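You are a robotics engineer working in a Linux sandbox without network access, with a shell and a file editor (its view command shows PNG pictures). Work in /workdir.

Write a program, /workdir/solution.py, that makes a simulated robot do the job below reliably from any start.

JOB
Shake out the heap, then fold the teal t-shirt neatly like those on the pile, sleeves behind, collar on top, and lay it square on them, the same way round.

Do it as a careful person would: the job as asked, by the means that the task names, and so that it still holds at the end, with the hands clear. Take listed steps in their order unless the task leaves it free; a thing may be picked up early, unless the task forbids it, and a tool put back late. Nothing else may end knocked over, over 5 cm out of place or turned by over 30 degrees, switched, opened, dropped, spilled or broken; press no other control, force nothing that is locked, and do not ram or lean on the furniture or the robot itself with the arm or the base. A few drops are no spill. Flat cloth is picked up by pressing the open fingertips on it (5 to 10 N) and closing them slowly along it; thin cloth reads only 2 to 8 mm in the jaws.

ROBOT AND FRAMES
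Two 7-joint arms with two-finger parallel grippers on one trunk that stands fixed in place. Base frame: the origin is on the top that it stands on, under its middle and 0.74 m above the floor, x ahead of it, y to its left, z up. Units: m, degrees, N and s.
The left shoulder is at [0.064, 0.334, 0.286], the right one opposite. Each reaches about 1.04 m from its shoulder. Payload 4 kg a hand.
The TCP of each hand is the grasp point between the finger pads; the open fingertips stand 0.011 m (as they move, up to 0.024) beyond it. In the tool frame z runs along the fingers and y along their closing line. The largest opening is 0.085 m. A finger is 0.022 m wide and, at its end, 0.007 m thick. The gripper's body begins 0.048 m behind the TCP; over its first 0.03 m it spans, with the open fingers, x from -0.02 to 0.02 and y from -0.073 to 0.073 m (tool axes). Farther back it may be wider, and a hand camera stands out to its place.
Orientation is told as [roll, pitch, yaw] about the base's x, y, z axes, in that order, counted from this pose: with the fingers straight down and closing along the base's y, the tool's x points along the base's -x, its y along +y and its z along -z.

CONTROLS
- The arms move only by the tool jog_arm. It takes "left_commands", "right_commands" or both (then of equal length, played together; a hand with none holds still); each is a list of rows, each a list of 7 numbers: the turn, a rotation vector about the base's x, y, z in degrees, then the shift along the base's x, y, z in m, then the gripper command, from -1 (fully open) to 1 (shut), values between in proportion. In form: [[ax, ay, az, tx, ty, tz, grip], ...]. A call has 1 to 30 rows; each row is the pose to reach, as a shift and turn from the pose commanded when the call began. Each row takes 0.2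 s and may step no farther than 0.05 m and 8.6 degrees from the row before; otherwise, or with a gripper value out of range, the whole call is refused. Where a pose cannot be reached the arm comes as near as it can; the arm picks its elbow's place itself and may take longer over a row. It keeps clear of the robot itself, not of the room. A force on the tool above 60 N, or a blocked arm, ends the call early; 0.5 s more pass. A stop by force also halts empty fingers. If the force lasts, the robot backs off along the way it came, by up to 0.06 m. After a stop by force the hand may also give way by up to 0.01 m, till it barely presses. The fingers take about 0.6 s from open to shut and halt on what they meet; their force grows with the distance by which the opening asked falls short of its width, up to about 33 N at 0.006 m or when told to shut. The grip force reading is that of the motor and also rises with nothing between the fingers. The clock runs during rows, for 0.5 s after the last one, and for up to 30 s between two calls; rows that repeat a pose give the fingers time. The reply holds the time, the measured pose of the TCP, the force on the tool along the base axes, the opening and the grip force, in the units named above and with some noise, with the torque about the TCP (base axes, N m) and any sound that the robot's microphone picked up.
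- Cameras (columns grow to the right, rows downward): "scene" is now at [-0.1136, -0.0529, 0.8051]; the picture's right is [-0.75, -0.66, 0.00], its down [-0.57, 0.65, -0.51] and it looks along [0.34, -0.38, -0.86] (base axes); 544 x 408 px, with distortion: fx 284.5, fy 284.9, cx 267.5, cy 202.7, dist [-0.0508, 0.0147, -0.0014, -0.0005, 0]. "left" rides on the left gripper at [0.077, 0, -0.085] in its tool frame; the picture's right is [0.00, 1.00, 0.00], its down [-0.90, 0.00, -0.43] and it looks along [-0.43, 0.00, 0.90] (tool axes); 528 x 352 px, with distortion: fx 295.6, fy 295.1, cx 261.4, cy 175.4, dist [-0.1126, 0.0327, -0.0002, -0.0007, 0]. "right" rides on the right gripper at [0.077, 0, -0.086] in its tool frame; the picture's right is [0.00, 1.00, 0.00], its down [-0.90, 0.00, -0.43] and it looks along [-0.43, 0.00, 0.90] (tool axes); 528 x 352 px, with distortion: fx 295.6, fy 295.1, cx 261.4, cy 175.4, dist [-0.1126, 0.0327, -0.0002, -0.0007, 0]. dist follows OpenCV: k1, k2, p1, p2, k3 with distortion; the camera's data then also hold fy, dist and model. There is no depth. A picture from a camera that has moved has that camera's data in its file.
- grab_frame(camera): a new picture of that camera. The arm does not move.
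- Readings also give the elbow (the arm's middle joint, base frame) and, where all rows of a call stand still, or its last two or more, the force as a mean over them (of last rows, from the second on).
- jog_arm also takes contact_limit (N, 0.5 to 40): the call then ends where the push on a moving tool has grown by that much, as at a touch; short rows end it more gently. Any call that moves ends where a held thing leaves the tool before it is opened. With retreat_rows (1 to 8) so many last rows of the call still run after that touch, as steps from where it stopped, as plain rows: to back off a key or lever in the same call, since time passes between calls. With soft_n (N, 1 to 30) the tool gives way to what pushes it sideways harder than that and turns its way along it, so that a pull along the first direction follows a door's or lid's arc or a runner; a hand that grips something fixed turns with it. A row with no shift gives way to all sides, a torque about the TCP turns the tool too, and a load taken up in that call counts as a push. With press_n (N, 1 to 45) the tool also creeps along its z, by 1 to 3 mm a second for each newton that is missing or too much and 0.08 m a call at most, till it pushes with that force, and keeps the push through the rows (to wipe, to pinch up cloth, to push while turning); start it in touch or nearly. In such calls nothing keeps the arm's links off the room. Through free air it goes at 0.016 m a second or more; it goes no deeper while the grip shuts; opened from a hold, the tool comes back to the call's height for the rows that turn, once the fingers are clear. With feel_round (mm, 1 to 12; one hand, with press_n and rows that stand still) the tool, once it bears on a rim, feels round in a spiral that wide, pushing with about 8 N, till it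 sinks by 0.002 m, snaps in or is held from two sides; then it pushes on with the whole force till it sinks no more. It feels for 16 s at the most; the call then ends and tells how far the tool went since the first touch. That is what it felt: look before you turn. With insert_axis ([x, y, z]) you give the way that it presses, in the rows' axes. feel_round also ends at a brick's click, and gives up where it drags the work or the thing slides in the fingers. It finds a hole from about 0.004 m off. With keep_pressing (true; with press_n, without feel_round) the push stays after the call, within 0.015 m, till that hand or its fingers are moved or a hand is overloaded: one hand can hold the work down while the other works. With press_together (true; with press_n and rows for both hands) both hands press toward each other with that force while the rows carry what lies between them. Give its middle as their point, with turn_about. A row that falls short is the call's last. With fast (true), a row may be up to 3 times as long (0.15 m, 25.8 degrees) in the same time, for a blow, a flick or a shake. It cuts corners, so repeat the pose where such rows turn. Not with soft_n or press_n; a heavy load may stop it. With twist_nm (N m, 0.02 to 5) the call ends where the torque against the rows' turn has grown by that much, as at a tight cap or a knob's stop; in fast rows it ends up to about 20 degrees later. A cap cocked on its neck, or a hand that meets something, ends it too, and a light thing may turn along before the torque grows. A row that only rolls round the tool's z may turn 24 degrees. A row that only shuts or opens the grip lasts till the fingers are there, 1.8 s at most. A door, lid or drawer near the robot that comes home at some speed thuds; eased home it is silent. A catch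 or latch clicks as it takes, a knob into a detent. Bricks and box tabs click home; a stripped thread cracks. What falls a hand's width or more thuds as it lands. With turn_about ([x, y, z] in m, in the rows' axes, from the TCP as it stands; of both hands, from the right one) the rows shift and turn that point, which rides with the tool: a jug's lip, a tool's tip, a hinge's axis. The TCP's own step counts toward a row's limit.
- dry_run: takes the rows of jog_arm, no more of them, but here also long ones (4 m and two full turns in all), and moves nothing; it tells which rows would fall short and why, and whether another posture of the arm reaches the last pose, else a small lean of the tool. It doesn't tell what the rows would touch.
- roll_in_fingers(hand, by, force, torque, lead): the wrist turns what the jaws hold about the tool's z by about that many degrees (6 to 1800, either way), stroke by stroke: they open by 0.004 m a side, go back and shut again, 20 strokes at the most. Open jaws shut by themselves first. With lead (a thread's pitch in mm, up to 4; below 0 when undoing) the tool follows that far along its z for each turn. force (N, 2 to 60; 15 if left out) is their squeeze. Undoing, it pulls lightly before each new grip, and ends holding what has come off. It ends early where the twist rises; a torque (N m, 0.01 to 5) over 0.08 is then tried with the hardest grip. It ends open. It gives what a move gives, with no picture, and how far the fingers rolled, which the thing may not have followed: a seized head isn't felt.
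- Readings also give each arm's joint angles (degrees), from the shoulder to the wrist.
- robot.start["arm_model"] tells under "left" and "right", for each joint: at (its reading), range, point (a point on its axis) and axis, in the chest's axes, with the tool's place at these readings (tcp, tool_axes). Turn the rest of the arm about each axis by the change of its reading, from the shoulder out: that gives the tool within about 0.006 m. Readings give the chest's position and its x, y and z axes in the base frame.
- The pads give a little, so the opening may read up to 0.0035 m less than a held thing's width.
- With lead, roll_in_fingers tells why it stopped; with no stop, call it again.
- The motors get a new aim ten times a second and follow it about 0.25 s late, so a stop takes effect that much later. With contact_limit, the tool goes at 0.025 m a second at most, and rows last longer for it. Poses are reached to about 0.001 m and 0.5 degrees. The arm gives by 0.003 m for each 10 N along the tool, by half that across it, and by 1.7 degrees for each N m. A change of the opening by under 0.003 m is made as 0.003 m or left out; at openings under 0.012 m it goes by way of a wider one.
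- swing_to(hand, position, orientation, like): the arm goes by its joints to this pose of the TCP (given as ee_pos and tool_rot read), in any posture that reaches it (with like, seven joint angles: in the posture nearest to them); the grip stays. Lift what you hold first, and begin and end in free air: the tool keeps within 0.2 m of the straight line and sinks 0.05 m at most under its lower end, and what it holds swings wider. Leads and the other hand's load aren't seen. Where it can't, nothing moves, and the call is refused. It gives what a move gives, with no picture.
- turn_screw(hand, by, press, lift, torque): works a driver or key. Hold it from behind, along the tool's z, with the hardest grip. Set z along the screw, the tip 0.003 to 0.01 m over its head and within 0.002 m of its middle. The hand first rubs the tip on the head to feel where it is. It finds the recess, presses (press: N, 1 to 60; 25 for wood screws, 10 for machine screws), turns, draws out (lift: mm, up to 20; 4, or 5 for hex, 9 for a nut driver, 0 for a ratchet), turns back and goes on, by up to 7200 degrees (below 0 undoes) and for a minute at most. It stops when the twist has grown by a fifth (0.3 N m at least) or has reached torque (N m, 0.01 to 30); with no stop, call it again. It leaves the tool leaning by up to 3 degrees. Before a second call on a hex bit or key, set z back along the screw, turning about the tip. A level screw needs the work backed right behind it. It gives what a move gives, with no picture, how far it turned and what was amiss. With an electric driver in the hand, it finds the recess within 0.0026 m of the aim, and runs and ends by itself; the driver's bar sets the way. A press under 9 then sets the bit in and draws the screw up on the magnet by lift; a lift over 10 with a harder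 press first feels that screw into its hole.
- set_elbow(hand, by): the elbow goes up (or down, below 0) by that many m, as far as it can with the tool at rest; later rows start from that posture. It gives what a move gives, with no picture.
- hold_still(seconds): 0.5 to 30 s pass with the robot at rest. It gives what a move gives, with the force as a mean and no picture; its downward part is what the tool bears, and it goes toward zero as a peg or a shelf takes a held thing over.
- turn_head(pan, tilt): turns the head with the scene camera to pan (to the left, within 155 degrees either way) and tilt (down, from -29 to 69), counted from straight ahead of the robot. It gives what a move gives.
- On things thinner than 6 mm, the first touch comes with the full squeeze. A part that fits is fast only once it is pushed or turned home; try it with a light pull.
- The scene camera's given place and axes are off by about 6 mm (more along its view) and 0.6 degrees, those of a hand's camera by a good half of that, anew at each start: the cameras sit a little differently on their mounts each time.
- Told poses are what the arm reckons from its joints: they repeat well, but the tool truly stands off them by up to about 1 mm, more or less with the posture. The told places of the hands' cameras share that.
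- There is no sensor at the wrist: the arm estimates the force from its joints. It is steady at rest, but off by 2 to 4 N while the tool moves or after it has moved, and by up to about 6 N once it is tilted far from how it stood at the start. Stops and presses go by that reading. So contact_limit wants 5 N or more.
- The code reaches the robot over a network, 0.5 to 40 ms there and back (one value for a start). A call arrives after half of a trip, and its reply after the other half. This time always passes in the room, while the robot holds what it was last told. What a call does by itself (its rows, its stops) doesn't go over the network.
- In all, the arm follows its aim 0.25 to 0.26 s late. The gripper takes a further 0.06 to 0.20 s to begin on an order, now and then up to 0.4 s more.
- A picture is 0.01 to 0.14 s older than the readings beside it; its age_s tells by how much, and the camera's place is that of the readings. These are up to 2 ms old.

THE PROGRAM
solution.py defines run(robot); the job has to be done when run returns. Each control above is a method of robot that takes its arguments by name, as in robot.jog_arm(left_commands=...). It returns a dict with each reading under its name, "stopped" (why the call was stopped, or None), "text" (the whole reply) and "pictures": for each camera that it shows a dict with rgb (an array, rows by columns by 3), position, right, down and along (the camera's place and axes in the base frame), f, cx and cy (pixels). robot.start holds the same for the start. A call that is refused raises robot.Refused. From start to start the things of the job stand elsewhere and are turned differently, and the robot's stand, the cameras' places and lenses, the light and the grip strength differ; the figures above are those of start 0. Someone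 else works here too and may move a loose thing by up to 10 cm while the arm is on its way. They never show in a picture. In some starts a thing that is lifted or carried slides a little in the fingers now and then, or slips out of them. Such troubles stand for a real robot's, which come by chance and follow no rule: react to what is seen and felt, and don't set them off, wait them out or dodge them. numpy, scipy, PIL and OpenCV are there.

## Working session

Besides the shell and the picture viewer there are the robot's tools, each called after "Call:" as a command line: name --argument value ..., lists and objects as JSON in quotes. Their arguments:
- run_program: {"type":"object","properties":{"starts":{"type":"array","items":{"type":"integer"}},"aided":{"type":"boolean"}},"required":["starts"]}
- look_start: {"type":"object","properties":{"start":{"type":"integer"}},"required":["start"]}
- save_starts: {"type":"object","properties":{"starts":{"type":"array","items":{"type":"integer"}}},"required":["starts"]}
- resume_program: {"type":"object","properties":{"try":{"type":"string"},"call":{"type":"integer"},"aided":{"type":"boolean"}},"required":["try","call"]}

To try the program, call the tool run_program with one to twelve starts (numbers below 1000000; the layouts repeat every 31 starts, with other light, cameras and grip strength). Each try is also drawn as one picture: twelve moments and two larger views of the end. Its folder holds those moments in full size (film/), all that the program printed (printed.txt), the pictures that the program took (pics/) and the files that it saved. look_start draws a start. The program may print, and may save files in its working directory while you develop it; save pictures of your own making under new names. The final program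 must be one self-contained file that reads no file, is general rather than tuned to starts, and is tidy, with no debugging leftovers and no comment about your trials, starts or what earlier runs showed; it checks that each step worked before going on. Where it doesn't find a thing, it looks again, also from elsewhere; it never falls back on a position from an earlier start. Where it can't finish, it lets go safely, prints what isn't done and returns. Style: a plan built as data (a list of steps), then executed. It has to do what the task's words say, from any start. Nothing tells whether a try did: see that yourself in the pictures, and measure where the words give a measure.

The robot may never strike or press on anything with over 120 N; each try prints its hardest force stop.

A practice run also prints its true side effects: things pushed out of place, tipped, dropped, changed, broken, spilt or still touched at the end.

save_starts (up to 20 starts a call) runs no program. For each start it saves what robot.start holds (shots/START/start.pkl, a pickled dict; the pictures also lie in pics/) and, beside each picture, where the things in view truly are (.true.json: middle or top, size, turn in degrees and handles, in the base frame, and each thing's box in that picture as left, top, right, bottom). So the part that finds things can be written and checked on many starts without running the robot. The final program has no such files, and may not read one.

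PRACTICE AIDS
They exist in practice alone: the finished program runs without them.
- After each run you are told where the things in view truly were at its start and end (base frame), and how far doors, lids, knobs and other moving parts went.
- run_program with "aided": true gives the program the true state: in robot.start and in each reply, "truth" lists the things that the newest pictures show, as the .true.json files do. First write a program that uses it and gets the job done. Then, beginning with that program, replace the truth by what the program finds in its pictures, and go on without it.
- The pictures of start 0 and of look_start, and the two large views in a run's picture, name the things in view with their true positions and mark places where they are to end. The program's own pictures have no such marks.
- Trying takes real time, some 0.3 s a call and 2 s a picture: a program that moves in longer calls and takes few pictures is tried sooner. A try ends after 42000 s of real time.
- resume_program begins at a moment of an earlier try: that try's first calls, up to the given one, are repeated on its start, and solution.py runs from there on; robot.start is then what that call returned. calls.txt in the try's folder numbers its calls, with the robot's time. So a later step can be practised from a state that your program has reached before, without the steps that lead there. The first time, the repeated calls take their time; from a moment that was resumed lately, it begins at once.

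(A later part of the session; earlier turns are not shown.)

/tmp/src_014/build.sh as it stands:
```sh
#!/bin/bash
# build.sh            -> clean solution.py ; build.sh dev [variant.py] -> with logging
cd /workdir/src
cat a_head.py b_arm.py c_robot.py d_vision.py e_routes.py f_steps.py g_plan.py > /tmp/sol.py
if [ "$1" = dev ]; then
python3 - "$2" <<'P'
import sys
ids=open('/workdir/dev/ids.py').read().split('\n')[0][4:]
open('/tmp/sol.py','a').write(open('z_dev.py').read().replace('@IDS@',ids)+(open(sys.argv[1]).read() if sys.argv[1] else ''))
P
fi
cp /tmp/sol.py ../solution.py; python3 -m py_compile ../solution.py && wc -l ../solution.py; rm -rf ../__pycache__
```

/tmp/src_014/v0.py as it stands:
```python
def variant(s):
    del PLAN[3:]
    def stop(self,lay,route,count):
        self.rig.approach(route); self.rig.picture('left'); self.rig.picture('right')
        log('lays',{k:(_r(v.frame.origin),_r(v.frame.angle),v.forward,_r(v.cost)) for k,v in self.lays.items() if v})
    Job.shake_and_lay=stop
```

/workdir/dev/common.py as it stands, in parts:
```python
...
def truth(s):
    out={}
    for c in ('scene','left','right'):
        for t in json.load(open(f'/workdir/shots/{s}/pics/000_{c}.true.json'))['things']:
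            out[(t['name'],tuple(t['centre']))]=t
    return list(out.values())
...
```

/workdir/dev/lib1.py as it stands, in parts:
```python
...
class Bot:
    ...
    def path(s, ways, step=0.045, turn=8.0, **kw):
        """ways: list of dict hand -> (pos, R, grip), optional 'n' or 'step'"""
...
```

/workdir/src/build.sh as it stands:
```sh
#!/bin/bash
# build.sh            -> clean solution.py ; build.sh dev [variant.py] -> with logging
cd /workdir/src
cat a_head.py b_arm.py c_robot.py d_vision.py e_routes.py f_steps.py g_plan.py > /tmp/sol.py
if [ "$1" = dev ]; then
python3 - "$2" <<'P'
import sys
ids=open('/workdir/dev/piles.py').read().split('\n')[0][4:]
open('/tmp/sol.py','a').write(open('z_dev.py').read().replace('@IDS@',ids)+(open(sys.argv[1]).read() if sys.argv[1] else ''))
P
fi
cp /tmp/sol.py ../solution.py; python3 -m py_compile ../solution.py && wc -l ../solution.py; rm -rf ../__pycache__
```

```bash
cd /workdir; grep -vE 'shift|look ' /tmp/mock/11/log.txt | head -30 | cut -c1-260; echo; grep -E 'lays|route|front' runs/027_start321/log.txt | head -6 | cut -c1-260; echo; for i in 7 8 10 14 15 19 20; do grep -E 'lays|pile' /tmp/mock/$i/log.txt | head -2| cut -c1-260; grep -A2 'STEP unfold' /tmp/mock/$i/log.txt | grep route | cut -c1-200; done
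```

```text
   0.0     0 STEP ready after call 0
  10.0     0 STEP cameras after call 2
  45.6     3    cameras {'left': [0.004, -0.007], 'right': [-0.007, 0.002]}
  45.6     3 STEP find after call 17
  58.1     3    route 0.0 l at [0.322, -0.145] yaw 0 lean 0/0
  73.3     3    STOP jog_arm force
  76.2     3    STOP jog_arm force
  77.5     4    felt 0.045
  77.5     4    box [0.321, -0.144] -45.168 0.225 0.184 sticks 0.0
  77.5     4    pile [0.321, -0.144] -45.168 0.225 0.184 0.045
  77.5    14    lays {True: ([0.139, 0.039], -45.168, True, 0.41, 20.322), 'shaken': ([0.434, 0.054], -135.168, False, 0.29, 10.945)} place [0.321, -0.144]
  77.5    14 STEP shake after call 33
  93.5    15    route 9.3 l at [0.231, 0.23] yaw 278 lean 18/24 r at [0.155, 0.038] yaw 278 lean 6/21
 110.8    15    pinched l w0.0060 g30 z0.029 F[0.0, 0.0, 0.0] r w0.0060 g30 z0.030 F[0.0, 0.0, 0.0]
 117.7    15    STOP jog_arm force
 117.7    15    taut 0.449 l w0.0060 g30 z0.355 F[0.0, 0.0, 0.0] r w0.0060 g30 z0.355 F[0.0, 0.0, 0.0]
 125.1    15 STEP spread after call 48
 146.7    16    front up True
 146.7    17    route 251.3 l at [0.504, -0.069] yaw -56 lean 18/22 r at [0.313, 0.125] yaw -36 lean 12/30
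 146.7    17 TROUBLE the cloth lies where the hands cannot get at it -> None l w0.0850 g0 z0.453 F[0.0, 0.0, 0.0] r w0.0850 g0 z0.270 F[0.0, 0.0, 0.0]
 149.3    17 STEP shake after call 57
 160.0    18    route 7.3 l at [0.078, -0.035] yaw 315 lean 18/24 r at [0.343, -0.305] yaw 315 lean 0/21
 177.1    18    pinched l w0.0060 g30 z0.029 F[0.0, 0.0, 0.0] r w0.0060 g30 z0.030 F[0.0, 0.0, 0.0]
 183.4    18    STOP jog_arm force
 183.4    18    taut 0.416 l w0.0060 g30 z0.435 F[0.0, 0.0, 0.0] r w0.0060 g30 z0.435 F[0.0, 0.0, 0.0]
 191.4    18 STEP spread after call 73
 213.1    19    front up True
 213.1    19    route 251.3 l at [0.504, -0.069] yaw -56 lean 18/22 r at [0.313, 0.125] yaw -36 lean 12/30
 213.1    19 TROUBLE the cloth lies where the hands cannot get at it -> None l w0.0850 g0 z0.453 F[0.0, 0.0, 0.0] r w0.0850 g0 z0.270 F[0.0, 0.0, 0.0]
 215.6    19 STEP shake after call 82

  89.0    80    route 0.0 l at [0.319, -0.145] yaw 0 lean 0/0
 110.2   148    lays {True: ([0.146, 0.049], -48.198, True, 0.41, 19.389), 'shaken': ([0.433, 0.053], -135.198, False, 0.29, 10.281)} place [0.32, -0.145]
 128.5   169    route 10.0 l at [0.23, 0.226] yaw 278 lean 18/24 r at [0.154, 0.039] yaw 278 lean 6/21
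 184.7  1081    front up False
 184.7  1081    route 5.1 l at [0.287, 0.135] yaw 327 lean 0/11 r at [0.479, -0.043] yaw 137 lean 6/30
 235.8  1544    route 1.2 l at [0.366, 0.083] yaw -47 lean 0/35 r at [0.533, -0.147] yaw -47 lean 0/35

  72.6     4    pile [0.476, -0.237] -83.89 0.225 0.184 0.045
  72.6    55    lays {True: ([0.068, 0.001], 16.11, True, 0.43, 21.608), False: ([0.582, 0.277], -143.89, False, 0.43, 24.597), 'shaken': ([0.288, 0.206], -53.89, True, 0.29, 9.201)} place [0.476, -0.237]
 359.0    64    route 147.7 l at [0.549, -0.32] yaw -54 lean 24/35 r at [0.422, -0.334] yaw 216 lean 6/22
  72.7     4    pile [0.472, -0.234] -90.897 0.225 0.185 0.045
  72.7    54    lays {True: ([0.075, -0.008], 19.103, True, 0.43, 22.199), False: ([0.58, 0.304], -140.897, False, 0.43, 24.88), 'shaken': ([0.259, 0.19], -20.897, True, 0.29, 8.815)} place [0.472, -0.234]
 364.7    64    route 166.8 l at [0.534, -0.326] yaw -31 lean 24/35 r at [0.406, -0.323] yaw 209 lean 12/22
  72.3     3    pile [0.454, -0.236] -88.985 0.225 0.185 0.045
  72.3    49    lays {True: ([0.069, 0.038], 11.015, True, 0.43, 23.519), False: ([0.564, 0.306], -138.985, False, 0.43, 25.305), 'shaken': ([0.246, 0.181], -18.985, True, 0.29, 9.09)} place [0.454, -0.236]
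 358.9    59    route 157.4 l at [0.52, -0.325] yaw -29 lean 24/48 r at [0.392, -0.327] yaw 211 lean 12/22
  77.1     3    pile [0.475, 0.388] -1.127 0.226 0.185 0.045
  77.1    42    lays {True: ([0.108, 0.075], -21.127, True, 0.43, 15.425), False: ([0.583, -0.175], 138.873, False, 0.43, 28.811), 'shaken': ([0.304, -0.149], 58.873, True, 0.29, 8.969)} place [0.475, 0.388]
 350.4    50    route 162.4 l at [0.565, 0.449] yaw 89 lean 0/22 r at [0.563, 0.321] yaw 269 lean 30/35
  72.1     3    pile [0.261, -0.515] -122.821 0.225 0.184 0.045
  72.1    57    lays {True: ([0.131, 0.021], -22.821, True, 0.43, 91.117), False: ([0.584, -0.271], 137.179, False, 0.43, 28.36), 'shaken': ([0.28, 0.068], -52.821, True, 0.29, 14.336)} place [0.261, -0.515]
 366.9    65    route 343.0 l at [0.265, -0.626] yaw -93 lean 30/50 r at [0.158, -0.556] yaw 177 lean 0/50
  72.0     3    pile [0.224, -0.469] -139.138 0.225 0.184 0.045
  72.0    58    lays {True: ([0.148, 0.047], -29.138, True, 0.43, 80.625), False: ([0.605, -0.298], 140.862, False, 0.43, 27.221), 'shaken': ([0.229, -0.2], 40.862, True, 0.29, 13.502)} place [0.224, -0.469]
 374.6    67    route 288.2 l at [0.198, -0.577] yaw -109 lean 30/50 r at [0.114, -0.481] yaw 191 lean 30/50
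  72.1     3    pile [0.424, -0.226] -80.928 0.225 0.184 0.045
  72.1    48    lays {True: ([0.06, 0.02], 9.072, True, 0.43, 24.567), False: ([0.637, 0.213], -160.928, False, 0.43, 25.452), 'shaken': ([0.281, 0.157], -60.928, True, 0.29, 8.714)} place [0.424, -0.226]
 353.0    57    route 110.1 l at [0.501, -0.305] yaw -21 lean 18/24 r at [0.374, -0.325] yaw 219 lean 12/20
```

```bash
cd /workdir; pkill -f t_mock.py; cp -r src old/ctx14; cd src; ./build.sh dev v0.py; export OMP_NUM_THREADS=1 OPENBLAS_NUM_THREADS=1; KEYS=stack timeout 500 python3 t_mock.py 5 13 15 28; for i in 5 13 15; do echo == $i; grep -E 'lays|  pile' /tmp/mock/$i/log.txt | cut -c1-250; grep -E 'MOCK key' /tmp/mock/$i/log.txt | cut -c24-200; done; python3 - <<'P'
import sys; sys.path.insert(0,'/workdir/dev')
from common import truth
print([t for t in truth(11) if t['name']=='teal t-shirt'][0]['own_corners'])
P
```

```text
1943 ../solution.py
5 t 371.7 routes 0.0 2.5 4.0 2.8 1.8 14.9 67.7 
      MOCK strain l,r,crowd ([0.0, 4.7, 14.3], 0, 1, 'stack', 'span 0.72 bend 105 twist 49 rad 0.70 body 0.019 own 0.512 low 0.178') 
      MOCK strain l,r,crowd ([0.0, 4.7, 14.3], 0, 1, 'stack', 'span 0.72 bend 105 twist 49 rad 0.70 body 0.019 own 0.512 low 0.178') 
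      MOCK key r [0.42, 0.17, 0.17] [120.0, -15.0, 26.0] 4.7 span 0.72 bend 105 twist 49 rad 0.70 body 0.019 own 0.512 low 0.178 
      MOCK key r [0.42, 0.17, 0.04] [120.0, -15.0, 26.0] 0.6 span 0.70 bend 91 twist 49 rad 0.70 body 0.014 own 0.539 low 0.050 
      MOCK key r [0.43, 0.18, 0.11] [120.0, -30.0, -18.0] 0.0 span 0.47 bend 20 twist 61 rad 0.47 body 0.036 own 0.416 low 0.103 
      MOCK key r [0.48, 0.21, 0.33] [120.0, -43.0, -25.0] 0.0 span 0.52 bend 31 twist 67 rad 0.46 body 0.042 own 0.455 low 0.311 
      MOCK key r [0.53, 0.09, 0.33] [90.0, -50.0, -0.0] 0.0 span 0.53 bend 53 twist 40 rad 0.47 body 0.042 own 0.434 low 0.311 
      MOCK key r [0.59, -0.05, 0.33] [60.0, 3.0, -11.0] 0.1 span 0.68 bend 94 twist 38 rad 0.58 body 0.037 own 0.486 low 0.360 
      MOCK key r [0.63, -0.21, 0.33] [30.0, -3.0, -11.0] 0.0 span 0.66 bend 87 twist 23 rad 0.56 body 0.039 own 0.478 low 0.360 
      MOCK key r [0.65, -0.37, 0.33] [0.0, -2.0, -0.0] 0.2 span 0.68 bend 94 twist 4 rad 0.58 body 0.037 own 0.494 low 0.366 
      MOCK key r [0.65, -0.35, 0.27] [0.0, -2.0, -0.0] 0.0 span 0.65 bend 82 twist 2 rad 0.58 body 0.037 own 0.479 low 0.301 
      MOCK key r [0.65, -0.25, 0.19] [0.0, 4.0, -10.0] 0.0 span 0.65 bend 81 twist -2 rad 0.62 body 0.032 own 0.491 low 0.220 
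      MOCK key r [0.66, -0.19, 0.12] [0.0, 10.0, -10.0] 0.1 span 0.68 bend 84 twist -6 rad 0.66 body 0.026 own 0.520 low 0.148 
      MOCK key r [0.66, -0.16, 0.09] [0.0, 0.0, -7.0] 0.0 span 0.62 bend 61 twist -12 rad 0.61 body 0.030 own 0.500 low 0.114 
      MOCK key r [0.66, -0.16, 0.09] [0.0, 0.0, -7.0] 0.0 span 0.62 bend 61 twist -12 rad 0.61 body 0.030 own 0.500 low 0.114 
      MOCK key r [0.66, -0.12, 0.09] [0.0, 0.0, -7.0] 0.0 span 0.63 bend 62 twist -15 rad 0.62 body 0.029 own 0.509 low 0.114 
      MOCK key r [0.66, -0.13, 0.23] [0.0, 0.0, -20.0] 0.0 span 0.65 bend 76 twist -9 rad 0.61 body 0.034 own 0.506 low 0.242 
      MOCK key l [0.48, 0.07, 0.17] [300.0, 0.0, 0.0] 0.0 span 0.53 bend 59 twist -28 rad 0.49 body 0.040 own 0.380 low 0.202 
      MOCK key l [0.48, 0.07, 0.04] [300.0, -3.0, 5.0] 0.0 span 0.47 bend 31 twist -30 rad 0.46 body 0.036 own 0.365 low 0.074 
      MOCK key l [0.49, 0.07, 0.11] [300.0, 0.0, 0.0] 0.0 span 0.52 bend 50 twist -29 rad 0.50 body 0.037 own 0.386 low 0.137 
      MOCK key l [0.54, 0.1, 0.33] [300.0, 3.0, 11.0] 0.0 span 0.63 bend 87 twist -41 rad 0.53 body 0.041 own 0.427 low 0.360 
      MOCK key l [0.53, -0.04, 0.33] [270.0, -0.0, 22.0] 0.0 span 0.63 bend 76 twist -61 rad 0.53 body 0.040 own 0.466 low 0.360 
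      MOCK key l [0.52, -0.16, 0.33] [240.0, -18.0, 30.0] 0.0 span 0.58 bend 43 twist -75 rad 0.49 body 0.042 own 0.481 low 0.334 
      MOCK key l [0.52, -0.27, 0.33] [210.0, -18.0, 30.0] 0.0 span 0.64 bend 49 twist -98 rad 0.57 body 0.038 own 0.556 low 0.332 
      MOCK key l [0.53, -0.36, 0.33] [180.0, -38.0, 30.0] 0.1 span 0.65 bend 38 twist -124 rad 0.60 body 0.034 own 0.597 low 0.312 
      MOCK key l [0.53, -0.34, 0.27] [180.0, -38.0, 30.0] 0.2 span 0.61 bend 28 twist -125 rad 0.59 body 0.034 own 0.568 low 0.247 
      MOCK key l [0.53, -0.24, 0.19] [180.0, -28.0, 14.0] 0.1 span 0.61 bend 42 twist -126 rad 0.59 body 0.034 own 0.535 low 0.205 
      MOCK key l [0.53, -0.18, 0.12] [180.0, -21.0, 12.0] 0.2 span 0.58 bend 35 twist -130 rad 0.57 body 0.033 own 0.501 low 0.143 
      MOCK key l [0.53, -0.15, 0.09] [180.0, -11.0, 15.0] 0.2 span 0.57 bend 35 twist -135 rad 0.57 body 0.032 own 0.493 low 0.106 
      MOCK key l [0.53, -0.15, 0.09] [180.0, -11.0, 15.0] 0.2 span 0.57 bend 35 twist -135 rad 0.57 body 0.032 own 0.493 low 0.106 
      MOCK key l [0.53, -0.11, 0.09] [180.0, -11.0, 15.0] 0.3 span 0.55 bend 32 twist -137 rad 0.54 body 0.034 own 0.466 low 0.106 
      MOCK key l [0.53, -0.12, 0.23] [180.0, -8.0, 7.0] 0.2 span 0.64 bend 67 twist -136 rad 0.59 body 0.036 own 0.470 low 0.253 
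      MOCK strain l,r,crowd ([0.0, 1.0, 13.1], 0, 4, 'stack', 'span 0.71 bend 102 twist 49 rad 0.70 body 0.019 own 0.514 low 0.157') 
      MOCK strain l,r,crowd ([0.0, 0.0, 21.7], 3, 28, 'stack', 'span 0.63 bend 66 twist 53 rad 0.63 body 0.026 own 0.511 low 0.080') 
      MOCK strain l,r,crowd ([0.0, 0.0, 158.0], 8, 27, 'stack', 'span 0.60 bend 63 twist 36 rad 0.50 body 0.042 own 0.463 low 0.351')
13 t 361.7 routes 0.0 4.6 3.3 3.9 2.1 7.3 62.9 
      MOCK key l [0.41, 0.13, 0.17] [96.0, -1.0, 12.0] 0.0 span 0.41 bend 43 twist 118 rad 0.37 body 0.044 own 0.254 low 0.200 
      MOCK key l [0.41, 0.13, 0.04] [96.0, -1.0, 12.0] 0.0 span 0.37 bend 21 twist 118 rad 0.37 body 0.039 own 0.273 low 0.072 
      MOCK key l [0.42, 0.13, 0.11] [96.0, -1.0, 11.0] 0.0 span 0.40 bend 33 twist 117 rad 0.38 body 0.042 own 0.274 low 0.136 
      MOCK key l [0.47, 0.15, 0.33] [96.0, -2.0, 22.0] 0.0 span 0.53 bend 72 twist 105 rad 0.41 body 0.045 own 0.318 low 0.360 
      MOCK key l [0.54, 0.0, 0.33] [59.0, -5.0, 21.0] 0.0 span 0.60 bend 69 twist 86 rad 0.50 body 0.042 own 0.440 low 0.351 
      MOCK key l [0.6, -0.18, 0.33] [23.0, -14.0, 32.0] 0.0 span 0.65 bend 56 twist 63 rad 0.58 body 0.037 own 0.552 low 0.332 
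      MOCK key l [0.63, -0.36, 0.33] [-14.0, -16.0, 35.0] 42.8 span 0.75 bend 73 twist 36 rad 0.70 body 0.021 own 0.680 low 0.332 
      MOCK key l [0.63, -0.34, 0.27] [-14.0, -16.0, 35.0] 3.5 span 0.72 bend 58 twist 35 rad 0.68 body 0.024 own 0.653 low 0.267 
      MOCK key l [0.63, -0.23, 0.19] [-14.0, -5.0, 31.0] 0.3 span 0.69 bend 60 twist 27 rad 0.67 body 0.026 own 0.608 low 0.199 
      MOCK key l [0.64, -0.17, 0.12] [-14.0, -2.0, 31.0] 0.0 span 0.66 bend 55 twist 21 rad 0.66 body 0.025 own 0.580 low 0.128 
      MOCK key l [0.64, -0.14, 0.09] [-14.0, 5.0, 36.0] 0.0 span 0.67 bend 61 twist 14 rad 0.67 body 0.021 own 0.580 low 0.083 
      MOCK key l [0.64, -0.14, 0.09] [-14.0, 5.0, 36.0] 0.0 span 0.67 bend 61 twist 14 rad 0.67 body 0.021 own 0.580 low 0.083 
      MOCK key l [0.64, -0.1, 0.09] [-14.0, 5.0, 36.0] 0.0 span 0.65 bend 60 twist 11 rad 0.65 body 0.023 own 0.562 low 0.083 
      MOCK key l [0.64, -0.1, 0.23] [-14.0, 5.0, 36.0] 0.1 span 0.68 bend 73 twist 11 rad 0.65 body 0.028 own 0.564 low 0.223 
      MOCK key r [0.45, 0.01, 0.17] [96.0, 2.0, -24.0] 0.0 span 0.49 bend 46 twist 67 rad 0.46 body 0.041 own 0.366 low 0.195 
      MOCK key r [0.45, 0.01, 0.04] [96.0, 2.0, -24.0] 0.0 span 0.46 bend 31 twist 67 rad 0.46 body 0.035 own 0.372 low 0.067 
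      MOCK key r [0.47, 0.02, 0.11] [96.0, 2.0, -22.0] 0.0 span 0.49 bend 40 twist 66 rad 0.47 body 0.038 own 0.378 low 0.132 
      MOCK key r [0.52, 0.04, 0.33] [96.0, 2.0, -22.0] 0.0 span 0.63 bend 78 twist 67 rad 0.53 body 0.040 own 0.455 low 0.360 
      MOCK key r [0.51, -0.12, 0.33] [59.0, -11.0, -19.0] 0.0 span 0.52 bend 61 twist 42 rad 0.40 body 0.045 own 0.364 low 0.360 
      MOCK key r [0.5, -0.25, 0.33] [23.0, -8.0, -20.0] 0.0 span 0.52 bend 71 twist 27 rad 0.40 body 0.045 own 0.336 low 0.351 
      MOCK key r [0.51, -0.37, 0.33] [-14.0, -29.0, -6.0] 0.0 span 0.44 bend 44 twist -2 rad 0.30 body 0.046 own 0.298 low 0.348 
      MOCK key r [0.51, -0.35, 0.27] [-14.0, -29.0, -6.0] 0.0 span 0.39 bend 31 twist -6 rad 0.30 body 0.046 own 0.268 low 0.283 
      MOCK key r [0.51, -0.25, 0.19] [-14.0, -30.0, -0.0] 0.0 span 0.35 bend 15 twist -28 rad 0.30 body 0.045 own 0.254 low 0.213 
      MOCK key r [0.51, -0.18, 0.12] [-14.0, -29.0, 0.0] 0.0 span 0.34 bend 13 twist -38 rad 0.32 body 0.043 own 0.265 low 0.143 
      MOCK key r [0.51, -0.15, 0.09] [-14.0, -19.0, 4.0] 0.0 span 0.40 bend 21 twist -42 rad 0.39 body 0.040 own 0.310 low 0.114 
      MOCK key r [0.51, -0.15, 0.09] [-14.0, -19.0, 4.0] 0.0 span 0.40 bend 21 twist -42 rad 0.39 body 0.040 own 0.310 low 0.114 
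      MOCK key r [0.51, -0.12, 0.09] [-14.0, -19.0, 4.0] 0.0 span 0.42 bend 24 twist -46 rad 0.41 body 0.039 own 0.326 low 0.114 
      MOCK key r [0.51, -0.12, 0.23] [-14.0, -19.0, 4.0] 0.0 span 0.47 bend 46 twist -46 rad 0.41 body 0.044 own 0.337 low 0.254 
      MOCK strain l,r,crowd ([42.8, 0.0, 0.0], 18, 22, 'stack', 'span 0.75 bend 73 twist 36 rad 0.70 body 0.021 own 0.680 low 0.332')
15 t 365.8 routes 0.3 18.3 6.1 0.9 0.5 14.1 75.8 
      MOCK key r [0.32, -0.1, 0.17] [242.0, -6.0, -11.0] 0.8 span 0.34 bend 33 twist -155 rad 0.28 body 0.046 own 0.148 low 0.200 
      MOCK key r [0.32, -0.1, 0.04] [242.0, -6.0, -11.0] 0.9 span 0.29 bend 5 twist -155 rad 0.28 body 0.041 own 0.196 low 0.072 
      MOCK key r [0.31, -0.1, 0.11] [242.0, 7.0, -21.0] 0.4 span 0.32 bend 32 twist -140 rad 0.30 body 0.043 own 0.173 low 0.122 
      MOCK key r [0.26, -0.06, 0.33] [242.0, 7.0, -21.0] 0.8 span 0.44 bend 69 twist -152 rad 0.28 body 0.046 own 0.163 low 0.351 
      MOCK key r [0.28, -0.2, 0.33] [267.0, 7.0, -8.0] 0.0 span 0.45 bend 82 twist -110 rad 0.28 body 0.046 own 0.158 low 0.360 
      MOCK key r [0.41, -0.32, 0.33] [292.0, 0.0, 0.0] 0.0 span 0.50 bend 79 twist -70 rad 0.35 body 0.046 own 0.236 low 0.366 
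      MOCK key r [0.42, -0.65, 0.33] [317.0, -11.0, -0.0] 0.0 span 0.56 bend 74 twist 3 rad 0.44 body 0.044 own 0.372 low 0.360 
      MOCK key r [0.23, -0.66, 0.33] [342.0, -4.0, -4.0] 0.0 span 0.52 bend 81 twist 49 rad 0.38 body 0.046 own 0.269 low 0.362 
      MOCK key r [0.25, -0.64, 0.27] [342.0, 6.0, -7.0] 0.0 span 0.51 bend 78 twist 40 rad 0.42 body 0.044 own 0.262 low 0.297 
      MOCK key r [0.31, -0.55, 0.19] [342.0, 20.0, -6.0] 0.0 span 0.49 bend 75 twist 16 rad 0.44 body 0.042 own 0.255 low 0.221 
      MOCK key r [0.35, -0.5, 0.12] [342.0, 15.0, 5.0] 0.0 span 0.42 bend 54 twist 2 rad 0.40 body 0.042 own 0.245 low 0.149 
      MOCK key r [0.36, -0.48, 0.09] [342.0, 8.0, 13.0] 0.0 span 0.37 bend 38 twist -7 rad 0.36 body 0.041 own 0.229 low 0.107 
      MOCK key r [0.36, -0.48, 0.09] [342.0, 8.0, 13.0] 0.0 span 0.37 bend 38 twist -7 rad 0.36 body 0.041 own 0.229 low 0.107 
      MOCK key r [0.38, -0.45, 0.09] [342.0, 8.0, 13.0] 0.0 span 0.38 bend 40 twist -12 rad 0.37 body 0.041 own 0.240 low 0.107 
      MOCK key r [0.38, -0.45, 0.23] [342.0, 8.0, 13.0] 0.0 span 0.44 bend 65 twist -12 rad 0.37 body 0.045 own 0.238 low 0.247 
      MOCK key l [0.4, -0.02, 0.17] [242.0, 11.0, 21.0] 0.0 span 0.49 bend 54 twist -88 rad 0.46 body 0.040 own 0.348 low 0.195 
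      MOCK key l [0.4, -0.02, 0.04] [242.0, 11.0, 21.0] 0.0 span 0.46 bend 39 twist -88 rad 0.46 body 0.035 own 0.356 low 0.067 
      MOCK key l [0.39, -0.0, 0.11] [242.0, 10.0, 19.0] 0.0 span 0.46 bend 45 twist -87 rad 0.45 body 0.039 own 0.338 low 0.132 
      MOCK key l [0.35, 0.03, 0.33] [242.0, 10.0, 19.0] 0.0 span 0.52 bend 76 twist -89 rad 0.39 body 0.045 own 0.287 low 0.360 
      MOCK key l [0.32, -0.08, 0.33] [267.0, 2.0, 35.0] 0.0 span 0.46 bend 51 twist -48 rad 0.35 body 0.046 own 0.326 low 0.352 
      MOCK key l [0.39, -0.19, 0.33] [292.0, 5.0, 35.0] 0.0 span 0.58 bend 58 twist -19 rad 0.49 body 0.042 own 0.455 low 0.342 
      MOCK key l [0.35, -0.54, 0.33] [317.0, -15.0, 48.0] 0.8 span 0.71 bend 42 twist 29 rad 0.67 body 0.027 own 0.668 low 0.325 
      MOCK key l [0.15, -0.58, 0.33] [342.0, 20.0, 44.0] 42.4 span 0.75 bend 68 twist 68 rad 0.71 body 0.019 own 0.690 low 0.313 
      MOCK key l [0.16, -0.56, 0.27] [342.0, 20.0, 44.0] 8.3 span 0.72 bend 57 twist 66 rad 0.70 body 0.020 own 0.666 low 0.248 
      MOCK key l [0.21, -0.48, 0.19] [342.0, 12.0, 39.0] 0.0 span 0.65 bend 42 twist 59 rad 0.64 body 0.028 own 0.595 low 0.184 
      MOCK key l [0.24, -0.42, 0.12] [342.0, 9.0, 49.0] 0.0 span 0.55 bend 26 twist 58 rad 0.55 body 0.030 own 0.526 low 0.103 
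      MOCK key l [0.25, -0.39, 0.09] [342.0, 1.0, 47.0] 0.0 span 0.52 bend 18 twist 57 rad 0.52 body 0.030 own 0.505 low 0.070 
      MOCK key l [0.25, -0.39, 0.09] [342.0, 1.0, 47.0] 0.0 span 0.52 bend 18 twist 57 rad 0.52 body 0.030 own 0.505 low 0.070 
      MOCK key l [0.27, -0.37, 0.09] [342.0, 1.0, 47.0] 0.0 span 0.51 bend 21 twist 54 rad 0.51 body 0.031 own 0.484 low 0.070 
      MOCK key l [0.27, -0.37, 0.23] [342.0, 1.0, 47.0] 0.0 span 0.53 bend 21 twist 54 rad 0.51 body 0.038 own 0.480 low 0.210 
      MOCK strain l,r,crowd ([42.4, 0.0, 0.1], 23, 24, 'stack', 'span 0.75 bend 68 twist 68 rad 0.71 body 0.019 own 0.690 low 0.313') 
      MOCK strain l,r,crowd ([36.4, 0.0, 0.1], 0, 24, 'stack', 'span 0.75 bend 68 twist 67 rad 0.71 body 0.018 own 0.686 low 0.302')
28 t 363.0 routes 0.0 13.0 6.3 0.6 0.4 15.5 34.7 
      MOCK key r [0.33, -0.13, 0.17] [243.0, -3.0, -5.0] 0.5 span 0.36 bend 40 twist -150 rad 0.30 body 0.045 own 0.151 low 0.202 
      MOCK key r [0.33, -0.13, 0.04] [243.0, -3.0, -5.0] 0.5 span 0.31 bend 12 twist -150 rad 0.30 body 0.041 own 0.194 low 0.074 
      MOCK key r [0.32, -0.13, 0.11] [243.0, 3.0, -10.0] 0.4 span 0.33 bend 31 twist -144 rad 0.31 body 0.044 own 0.167 low 0.131 
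      MOCK key r [0.27, -0.09, 0.33] [243.0, 3.0, -10.0] 0.8 span 0.46 bend 74 twist -155 rad 0.30 body 0.046 own 0.167 low 0.360 
      MOCK key r [0.3, -0.23, 0.33] [266.0, 0.0, 0.0] 0.0 span 0.44 bend 79 twist -117 rad 0.26 body 0.046 own 0.159 low 0.366 
      MOCK key r [0.42, -0.38, 0.33] [288.0, 0.0, 0.0] 0.0 span 0.51 bend 79 twist -65 rad 0.36 body 0.046 own 0.249 low 0.366 
      MOCK key r [0.39, -0.67, 0.33] [311.0, -7.0, 8.0] 0.0 span 0.54 bend 69 twist -4 rad 0.41 body 0.045 own 0.364 low 0.365 
      MOCK key r [0.24, -0.69, 0.33] [333.0, -4.0, 16.0] 0.0 span 0.46 bend 60 twist 34 rad 0.31 body 0.046 own 0.275 low 0.355 
      MOCK key r [0.25, -0.67, 0.27] [333.0, -4.0, 16.0] 0.0 span 0.41 bend 48 twist 30 rad 0.30 body 0.046 own 0.252 low 0.290 
      MOCK key r [0.33, -0.6, 0.19] [333.0, 15.0, 2.0] 0.0 span 0.49 bend 68 twist 8 rad 0.44 body 0.042 own 0.288 low 0.219 
      MOCK key r [0.37, -0.55, 0.12] [333.0, 15.0, 2.0] 0.0 span 0.47 bend 59 twist 0 rad 0.45 body 0.040 own 0.299 low 0.149 
      MOCK key r [0.39, -0.53, 0.09] [333.0, 10.0, 11.0] 0.0 span 0.43 bend 44 twist -8 rad 0.41 body 0.040 own 0.286 low 0.107 
      MOCK key r [0.39, -0.53, 0.09] [333.0, 10.0, 11.0] 0.0 span 0.43 bend 44 twist -8 rad 0.41 body 0.040 own 0.286 low 0.107 
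      MOCK key r [0.42, -0.51, 0.09] [333.0, 10.0, 11.0] 0.0 span 0.44 bend 46 twist -12 rad 0.43 body 0.039 own 0.297 low 0.107 
      MOCK key r [0.42, -0.51, 0.23] [333.0, 10.0, 11.0] 0.0 span 0.49 bend 68 twist -12 rad 0.43 body 0.043 own 0.295 low 0.247 
      MOCK key l [0.41, -0.04, 0.17] [243.0, 11.0, 21.0] 0.0 span 0.51 bend 55 twist -84 rad 0.48 body 0.040 own 0.374 low 0.195 
      MOCK key l [0.41, -0.04, 0.04] [243.0, 11.0, 21.0] 0.0 span 0.48 bend 40 twist -84 rad 0.48 body 0.034 own 0.380 low 0.067 
      MOCK key l [0.4, -0.03, 0.11] [243.0, 16.0, 31.0] 0.0 span 0.47 bend 51 twist -92 rad 0.47 body 0.036 own 0.357 low 0.124 
      MOCK key l [0.36, 0.0, 0.33] [243.0, 16.0, 31.0] 0.0 span 0.51 bend 76 twist -95 rad 0.41 body 0.045 own 0.308 low 0.352 
      MOCK key l [0.34, -0.11, 0.33] [266.0, 20.0, 29.0] 0.0 span 0.57 bend 76 twist -58 rad 0.48 body 0.042 own 0.397 low 0.342 
      MOCK key l [0.41, -0.25, 0.33] [288.0, 7.0, 34.0] 0.0 span 0.63 bend 64 twist -21 rad 0.55 body 0.039 own 0.513 low 0.342 
      MOCK key l [0.34, -0.56, 0.33] [311.0, -9.0, 49.0] 9.3 span 0.72 bend 48 twist 24 rad 0.68 body 0.024 own 0.681 low 0.325 
      MOCK key l [0.16, -0.6, 0.33] [333.0, 8.0, 58.0] 0.4 span 0.69 bend 32 twist 60 rad 0.66 body 0.027 own 0.667 low 0.301 
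      MOCK key l [0.17, -0.58, 0.27] [333.0, 8.0, 58.0] 0.0 span 0.67 bend 24 twist 60 rad 0.65 body 0.027 own 0.647 low 0.236 
      MOCK key l [0.24, -0.51, 0.19] [333.0, 5.0, 49.0] 0.0 span 0.63 bend 25 twist 52 rad 0.62 body 0.028 own 0.601 low 0.175 
      MOCK key l [0.28, -0.46, 0.12] [333.0, -1.0, 51.0] 0.0 span 0.58 bend 15 twist 49 rad 0.57 body 0.028 own 0.559 low 0.105 
      MOCK key l [0.3, -0.44, 0.09] [333.0, 8.0, 46.0] 0.0 span 0.60 bend 28 twist 45 rad 0.60 body 0.025 own 0.568 low 0.070 
      MOCK key l [0.3, -0.44, 0.09] [333.0, 8.0, 46.0] 0.0 span 0.60 bend 28 twist 45 rad 0.60 body 0.025 own 0.568 low 0.070 
      MOCK key l [0.32, -0.41, 0.09] [333.0, 8.0, 46.0] 0.0 span 0.59 bend 29 twist 43 rad 0.59 body 0.026 own 0.553 low 0.070 
      MOCK key l [0.32, -0.41, 0.23] [333.0, 8.0, 46.0] 0.0 span 0.61 bend 37 twist 43 rad 0.59 body 0.033 own 0.550 low 0.210 
      MOCK strain l,r,crowd ([9.3, 0.0, 0.0], 13, 23, 'stack', 'span 0.72 bend 48 twist 24 rad 0.68 body 0.024 own 0.681 low 0.325')
== 5
  72.8     4    pile [0.595, -0.237] -89.968 0.224 0.182 0.045
  72.8    49    lays {True: ([0.175, -0.038], 30.032, True, 0.43, 41.725), False: ([0.595, 0.223], -139.968, False, 0.43, 20.252), 'shaken': ([0.235, -0.058], 10.032, True, 0.29, 17.365)} place [0.595, -0.237]
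 308.4    53    pile [0.596, -0.238] -89.727 0.224 0.184 0.045
y r [0.42, 0.17, 0.17] [120.0, -15.0, 26.0] 4.7 span 0.72 bend 105 twist 49 rad 0.70 body 0.019 own 0.512 low 0.178
y r [0.42, 0.17, 0.04] [120.0, -15.0, 26.0] 0.6 span 0.70 bend 91 twist 49 rad 0.70 body 0.014 own 0.539 low 0.050
y r [0.43, 0.18, 0.11] [120.0, -30.0, -18.0] 0.0 span 0.47 bend 20 twist 61 rad 0.47 body 0.036 own 0.416 low 0.103
y r [0.48, 0.21, 0.33] [120.0, -43.0, -25.0] 0.0 span 0.52 bend 31 twist 67 rad 0.46 body 0.042 own 0.455 low 0.311
y r [0.53, 0.09, 0.33] [90.0, -50.0, -0.0] 0.0 span 0.53 bend 53 twist 40 rad 0.47 body 0.042 own 0.434 low 0.311
y r [0.59, -0.05, 0.33] [60.0, 3.0, -11.0] 0.1 span 0.68 bend 94 twist 38 rad 0.58 body 0.037 own 0.486 low 0.360
y r [0.63, -0.21, 0.33] [30.0, -3.0, -11.0] 0.0 span 0.66 bend 87 twist 23 rad 0.56 body 0.039 own 0.478 low 0.360
y r [0.65, -0.37, 0.33] [0.0, -2.0, -0.0] 0.2 span 0.68 bend 94 twist 4 rad 0.58 body 0.037 own 0.494 low 0.366
y r [0.65, -0.35, 0.27] [0.0, -2.0, -0.0] 0.0 span 0.65 bend 82 twist 2 rad 0.58 body 0.037 own 0.479 low 0.301
y r [0.65, -0.25, 0.19] [0.0, 4.0, -10.0] 0.0 span 0.65 bend 81 twist -2 rad 0.62 body 0.032 own 0.491 low 0.220
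y r [0.66, -0.19, 0.12] [0.0, 10.0, -10.0] 0.1 span 0.68 bend 84 twist -6 rad 0.66 body 0.026 own 0.520 low 0.148
y r [0.66, -0.16, 0.09] [0.0, 0.0, -7.0] 0.0 span 0.62 bend 61 twist -12 rad 0.61 body 0.030 own 0.500 low 0.114
y r [0.66, -0.16, 0.09] [0.0, 0.0, -7.0] 0.0 span 0.62 bend 61 twist -12 rad 0.61 body 0.030 own 0.500 low 0.114
y r [0.66, -0.12, 0.09] [0.0, 0.0, -7.0] 0.0 span 0.63 bend 62 twist -15 rad 0.62 body 0.029 own 0.509 low 0.114
y r [0.66, -0.13, 0.23] [0.0, 0.0, -20.0] 0.0 span 0.65 bend 76 twist -9 rad 0.61 body 0.034 own 0.506 low 0.242
y l [0.48, 0.07, 0.17] [300.0, 0.0, 0.0] 0.0 span 0.53 bend 59 twist -28 rad 0.49 body 0.040 own 0.380 low 0.202
y l [0.48, 0.07, 0.04] [300.0, -3.0, 5.0] 0.0 span 0.47 bend 31 twist -30 rad 0.46 body 0.036 own 0.365 low 0.074
y l [0.49, 0.07, 0.11] [300.0, 0.0, 0.0] 0.0 span 0.52 bend 50 twist -29 rad 0.50 body 0.037 own 0.386 low 0.137
y l [0.54, 0.1, 0.33] [300.0, 3.0, 11.0] 0.0 span 0.63 bend 87 twist -41 rad 0.53 body 0.041 own 0.427 low 0.360
y l [0.53, -0.04, 0.33] [270.0, -0.0, 22.0] 0.0 span 0.63 bend 76 twist -61 rad 0.53 body 0.040 own 0.466 low 0.360
y l [0.52, -0.16, 0.33] [240.0, -18.0, 30.0] 0.0 span 0.58 bend 43 twist -75 rad 0.49 body 0.042 own 0.481 low 0.334
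y l [0.52, -0.27, 0.33] [210.0, -18.0, 30.0] 0.0 span 0.64 bend 49 twist -98 rad 0.57 body 0.038 own 0.556 low 0.332
y l [0.53, -0.36, 0.33] [180.0, -38.0, 30.0] 0.1 span 0.65 bend 38 twist -124 rad 0.60 body 0.034 own 0.597 low 0.312
y l [0.53, -0.34, 0.27] [180.0, -38.0, 30.0] 0.2 span 0.61 bend 28 twist -125 rad 0.59 body 0.034 own 0.568 low 0.247
y l [0.53, -0.24, 0.19] [180.0, -28.0, 14.0] 0.1 span 0.61 bend 42 twist -126 rad 0.59 body 0.034 own 0.535 low 0.205
y l [0.53, -0.18, 0.12] [180.0, -21.0, 12.0] 0.2 span 0.58 bend 35 twist -130 rad 0.57 body 0.033 own 0.501 low 0.143
y l [0.53, -0.15, 0.09] [180.0, -11.0, 15.0] 0.2 span 0.57 bend 35 twist -135 rad 0.57 body 0.032 own 0.493 low 0.106
y l [0.53, -0.15, 0.09] [180.0, -11.0, 15.0] 0.2 span 0.57 bend 35 twist -135 rad 0.57 body 0.032 own 0.493 low 0.106
y l [0.53, -0.11, 0.09] [180.0, -11.0, 15.0] 0.3 span 0.55 bend 32 twist -137 rad 0.54 body 0.034 own 0.466 low 0.106
y l [0.53, -0.12, 0.23] [180.0, -8.0, 7.0] 0.2 span 0.64 bend 67 twist -136 rad 0.59 body 0.036 own 0.470 low 0.253
== 13
  72.7     4    pile [0.578, -0.237] -89.124 0.225 0.184 0.045
  72.7    43    lays {True: ([0.135, -0.044], 20.876, True, 0.43, 36.309), False: ([0.691, 0.205], -159.124, False, 0.43, 20.957), 'shaken': ([0.195, -0.023], 20.876, True, 0.29, 14.174)} place [0.578, -0.237]
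 297.1    48    pile [0.578, -0.237] -88.812 0.225 0.185 0.045
y l [0.41, 0.13, 0.17] [96.0, -1.0, 12.0] 0.0 span 0.41 bend 43 twist 118 rad 0.37 body 0.044 own 0.254 low 0.200
y l [0.41, 0.13, 0.04] [96.0, -1.0, 12.0] 0.0 span 0.37 bend 21 twist 118 rad 0.37 body 0.039 own 0.273 low 0.072
y l [0.42, 0.13, 0.11] [96.0, -1.0, 11.0] 0.0 span 0.40 bend 33 twist 117 rad 0.38 body 0.042 own 0.274 low 0.136
y l [0.47, 0.15, 0.33] [96.0, -2.0, 22.0] 0.0 span 0.53 bend 72 twist 105 rad 0.41 body 0.045 own 0.318 low 0.360
y l [0.54, 0.0, 0.33] [59.0, -5.0, 21.0] 0.0 span 0.60 bend 69 twist 86 rad 0.50 body 0.042 own 0.440 low 0.351
y l [0.6, -0.18, 0.33] [23.0, -14.0, 32.0] 0.0 span 0.65 bend 56 twist 63 rad 0.58 body 0.037 own 0.552 low 0.332
y l [0.63, -0.36, 0.33] [-14.0, -16.0, 35.0] 42.8 span 0.75 bend 73 twist 36 rad 0.70 body 0.021 own 0.680 low 0.332
y l [0.63, -0.34, 0.27] [-14.0, -16.0, 35.0] 3.5 span 0.72 bend 58 twist 35 rad 0.68 body 0.024 own 0.653 low 0.267
y l [0.63, -0.23, 0.19] [-14.0, -5.0, 31.0] 0.3 span 0.69 bend 60 twist 27 rad 0.67 body 0.026 own 0.608 low 0.199
y l [0.64, -0.17, 0.12] [-14.0, -2.0, 31.0] 0.0 span 0.66 bend 55 twist 21 rad 0.66 body 0.025 own 0.580 low 0.128
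y l [0.64, -0.14, 0.09] [-14.0, 5.0, 36.0] 0.0 span 0.67 bend 61 twist 14 rad 0.67 body 0.021 own 0.580 low 0.083
y l [0.64, -0.14, 0.09] [-14.0, 5.0, 36.0] 0.0 span 0.67 bend 61 twist 14 rad 0.67 body 0.021 own 0.580 low 0.083
y l [0.64, -0.1, 0.09] [-14.0, 5.0, 36.0] 0.0 span 0.65 bend 60 twist 11 rad 0.65 body 0.023 own 0.562 low 0.083
y l [0.64, -0.1, 0.23] [-14.0, 5.0, 36.0] 0.1 span 0.68 bend 73 twist 11 rad 0.65 body 0.028 own 0.564 low 0.223
y r [0.45, 0.01, 0.17] [96.0, 2.0, -24.0] 0.0 span 0.49 bend 46 twist 67 rad 0.46 body 0.041 own 0.366 low 0.195
y r [0.45, 0.01, 0.04] [96.0, 2.0, -24.0] 0.0 span 0.46 bend 31 twist 67 rad 0.46 body 0.035 own 0.372 low 0.067
y r [0.47, 0.02, 0.11] [96.0, 2.0, -22.0] 0.0 span 0.49 bend 40 twist 66 rad 0.47 body 0.038 own 0.378 low 0.132
y r [0.52, 0.04, 0.33] [96.0, 2.0, -22.0] 0.0 span 0.63 bend 78 twist 67 rad 0.53 body 0.040 own 0.455 low 0.360
y r [0.51, -0.12, 0.33] [59.0, -11.0, -19.0] 0.0 span 0.52 bend 61 twist 42 rad 0.40 body 0.045 own 0.364 low 0.360
y r [0.5, -0.25, 0.33] [23.0, -8.0, -20.0] 0.0 span 0.52 bend 71 twist 27 rad 0.40 body 0.045 own 0.336 low 0.351
y r [0.51, -0.37, 0.33] [-14.0, -29.0, -6.0] 0.0 span 0.44 bend 44 twist -2 rad 0.30 body 0.046 own 0.298 low 0.348
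y r [0.51, -0.35, 0.27] [-14.0, -29.0, -6.0] 0.0 span 0.39 bend 31 twist -6 rad 0.30 body 0.046 own 0.268 low 0.283
y r [0.51, -0.25, 0.19] [-14.0, -30.0, -0.0] 0.0 span 0.35 bend 15 twist -28 rad 0.30 body 0.045 own 0.254 low 0.213
y r [0.51, -0.18, 0.12] [-14.0, -29.0, 0.0] 0.0 span 0.34 bend 13 twist -38 rad 0.32 body 0.043 own 0.265 low 0.143
y r [0.51, -0.15, 0.09] [-14.0, -19.0, 4.0] 0.0 span 0.40 bend 21 twist -42 rad 0.39 body 0.040 own 0.310 low 0.114
y r [0.51, -0.15, 0.09] [-14.0, -19.0, 4.0] 0.0 span 0.40 bend 21 twist -42 rad 0.39 body 0.040 own 0.310 low 0.114
y r [0.51, -0.12, 0.09] [-14.0, -19.0, 4.0] 0.0 span 0.42 bend 24 twist -46 rad 0.41 body 0.039 own 0.326 low 0.114
y r [0.51, -0.12, 0.23] [-14.0, -19.0, 4.0] 0.0 span 0.47 bend 46 twist -46 rad 0.41 body 0.044 own 0.337 low 0.254
== 15
  72.7     4    pile [0.261, -0.515] -122.821 0.225 0.184 0.045
  72.7    49    lays {True: ([0.131, 0.021], -22.821, True, 0.43, 91.117), False: ([0.584, -0.271], 137.179, False, 0.43, 28.36), 'shaken': ([0.28, 0.068], -52.821, True, 0.29, 14.336)} place [0.261, -0.515]
 310.4    52    pile [0.261, -0.515] -122.946 0.225 0.183 0.045
y r [0.32, -0.1, 0.17] [242.0, -6.0, -11.0] 0.8 span 0.34 bend 33 twist -155 rad 0.28 body 0.046 own 0.148 low 0.200
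y r [0.32, -0.1, 0.04] [242.0, -6.0, -11.0] 0.9 span 0.29 bend 5 twist -155 rad 0.28 body 0.041 own 0.196 low 0.072
y r [0.31, -0.1, 0.11] [242.0, 7.0, -21.0] 0.4 span 0.32 bend 32 twist -140 rad 0.30 body 0.043 own 0.173 low 0.122
y r [0.26, -0.06, 0.33] [242.0, 7.0, -21.0] 0.8 span 0.44 bend 69 twist -152 rad 0.28 body 0.046 own 0.163 low 0.351
y r [0.28, -0.2, 0.33] [267.0, 7.0, -8.0] 0.0 span 0.45 bend 82 twist -110 rad 0.28 body 0.046 own 0.158 low 0.360
y r [0.41, -0.32, 0.33] [292.0, 0.0, 0.0] 0.0 span 0.50 bend 79 twist -70 rad 0.35 body 0.046 own 0.236 low 0.366
y r [0.42, -0.65, 0.33] [317.0, -11.0, -0.0] 0.0 span 0.56 bend 74 twist 3 rad 0.44 body 0.044 own 0.372 low 0.360
y r [0.23, -0.66, 0.33] [342.0, -4.0, -4.0] 0.0 span 0.52 bend 81 twist 49 rad 0.38 body 0.046 own 0.269 low 0.362
y r [0.25, -0.64, 0.27] [342.0, 6.0, -7.0] 0.0 span 0.51 bend 78 twist 40 rad 0.42 body 0.044 own 0.262 low 0.297
y r [0.31, -0.55, 0.19] [342.0, 20.0, -6.0] 0.0 span 0.49 bend 75 twist 16 rad 0.44 body 0.042 own 0.255 low 0.221
y r [0.35, -0.5, 0.12] [342.0, 15.0, 5.0] 0.0 span 0.42 bend 54 twist 2 rad 0.40 body 0.042 own 0.245 low 0.149
y r [0.36, -0.48, 0.09] [342.0, 8.0, 13.0] 0.0 span 0.37 bend 38 twist -7 rad 0.36 body 0.041 own 0.229 low 0.107
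y r [0.36, -0.48, 0.09] [342.0, 8.0, 13.0] 0.0 span 0.37 bend 38 twist -7 rad 0.36 body 0.041 own 0.229 low 0.107
y r [0.38, -0.45, 0.09] [342.0, 8.0, 13.0] 0.0 span 0.38 bend 40 twist -12 rad 0.37 body 0.041 own 0.240 low 0.107
y r [0.38, -0.45, 0.23] [342.0, 8.0, 13.0] 0.0 span 0.44 bend 65 twist -12 rad 0.37 body 0.045 own 0.238 low 0.247
y l [0.4, -0.02, 0.17] [242.0, 11.0, 21.0] 0.0 span 0.49 bend 54 twist -88 rad 0.46 body 0.040 own 0.348 low 0.195
y l [0.4, -0.02, 0.04] [242.0, 11.0, 21.0] 0.0 span 0.46 bend 39 twist -88 rad 0.46 body 0.035 own 0.356 low 0.067
y l [0.39, -0.0, 0.11] [242.0, 10.0, 19.0] 0.0 span 0.46 bend 45 twist -87 rad 0.45 body 0.039 own 0.338 low 0.132
y l [0.35, 0.03, 0.33] [242.0, 10.0, 19.0] 0.0 span 0.52 bend 76 twist -89 rad 0.39 body 0.045 own 0.287 low 0.360
y l [0.32, -0.08, 0.33] [267.0, 2.0, 35.0] 0.0 span 0.46 bend 51 twist -48 rad 0.35 body 0.046 own 0.326 low 0.352
y l [0.39, -0.19, 0.33] [292.0, 5.0, 35.0] 0.0 span 0.58 bend 58 twist -19 rad 0.49 body 0.042 own 0.455 low 0.342
y l [0.35, -0.54, 0.33] [317.0, -15.0, 48.0] 0.8 span 0.71 bend 42 twist 29 rad 0.67 body 0.027 own 0.668 low 0.325
y l [0.15, -0.58, 0.33] [342.0, 20.0, 44.0] 42.4 span 0.75 bend 68 twist 68 rad 0.71 body 0.019 own 0.690 low 0.313
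y l [0.16, -0.56, 0.27] [342.0, 20.0, 44.0] 8.3 span 0.72 bend 57 twist 66 rad 0.70 body 0.020 own 0.666 low 0.248
y l [0.21, -0.48, 0.19] [342.0, 12.0, 39.0] 0.0 span 0.65 bend 42 twist 59 rad 0.64 body 0.028 own 0.595 low 0.184
y l [0.24, -0.42, 0.12] [342.0, 9.0, 49.0] 0.0 span 0.55 bend 26 twist 58 rad 0.55 body 0.030 own 0.526 low 0.103
y l [0.25, -0.39, 0.09] [342.0, 1.0, 47.0] 0.0 span 0.52 bend 18 twist 57 rad 0.52 body 0.030 own 0.505 low 0.070
y l [0.25, -0.39, 0.09] [342.0, 1.0, 47.0] 0.0 span 0.52 bend 18 twist 57 rad 0.52 body 0.030 own 0.505 low 0.070
y l [0.27, -0.37, 0.09] [342.0, 1.0, 47.0] 0.0 span 0.51 bend 21 twist 54 rad 0.51 body 0.031 own 0.484 low 0.070
y l [0.27, -0.37, 0.23] [342.0, 1.0, 47.0] 0.0 span 0.53 bend 21 twist 54 rad 0.51 body 0.038 own 0.480 low 0.210
[[0.15, 0.197, 0.001], [0.2, 0.144, 0.002], [0.147, 0.038, 0.001], [0.232, 0.225, 0.001]]
```

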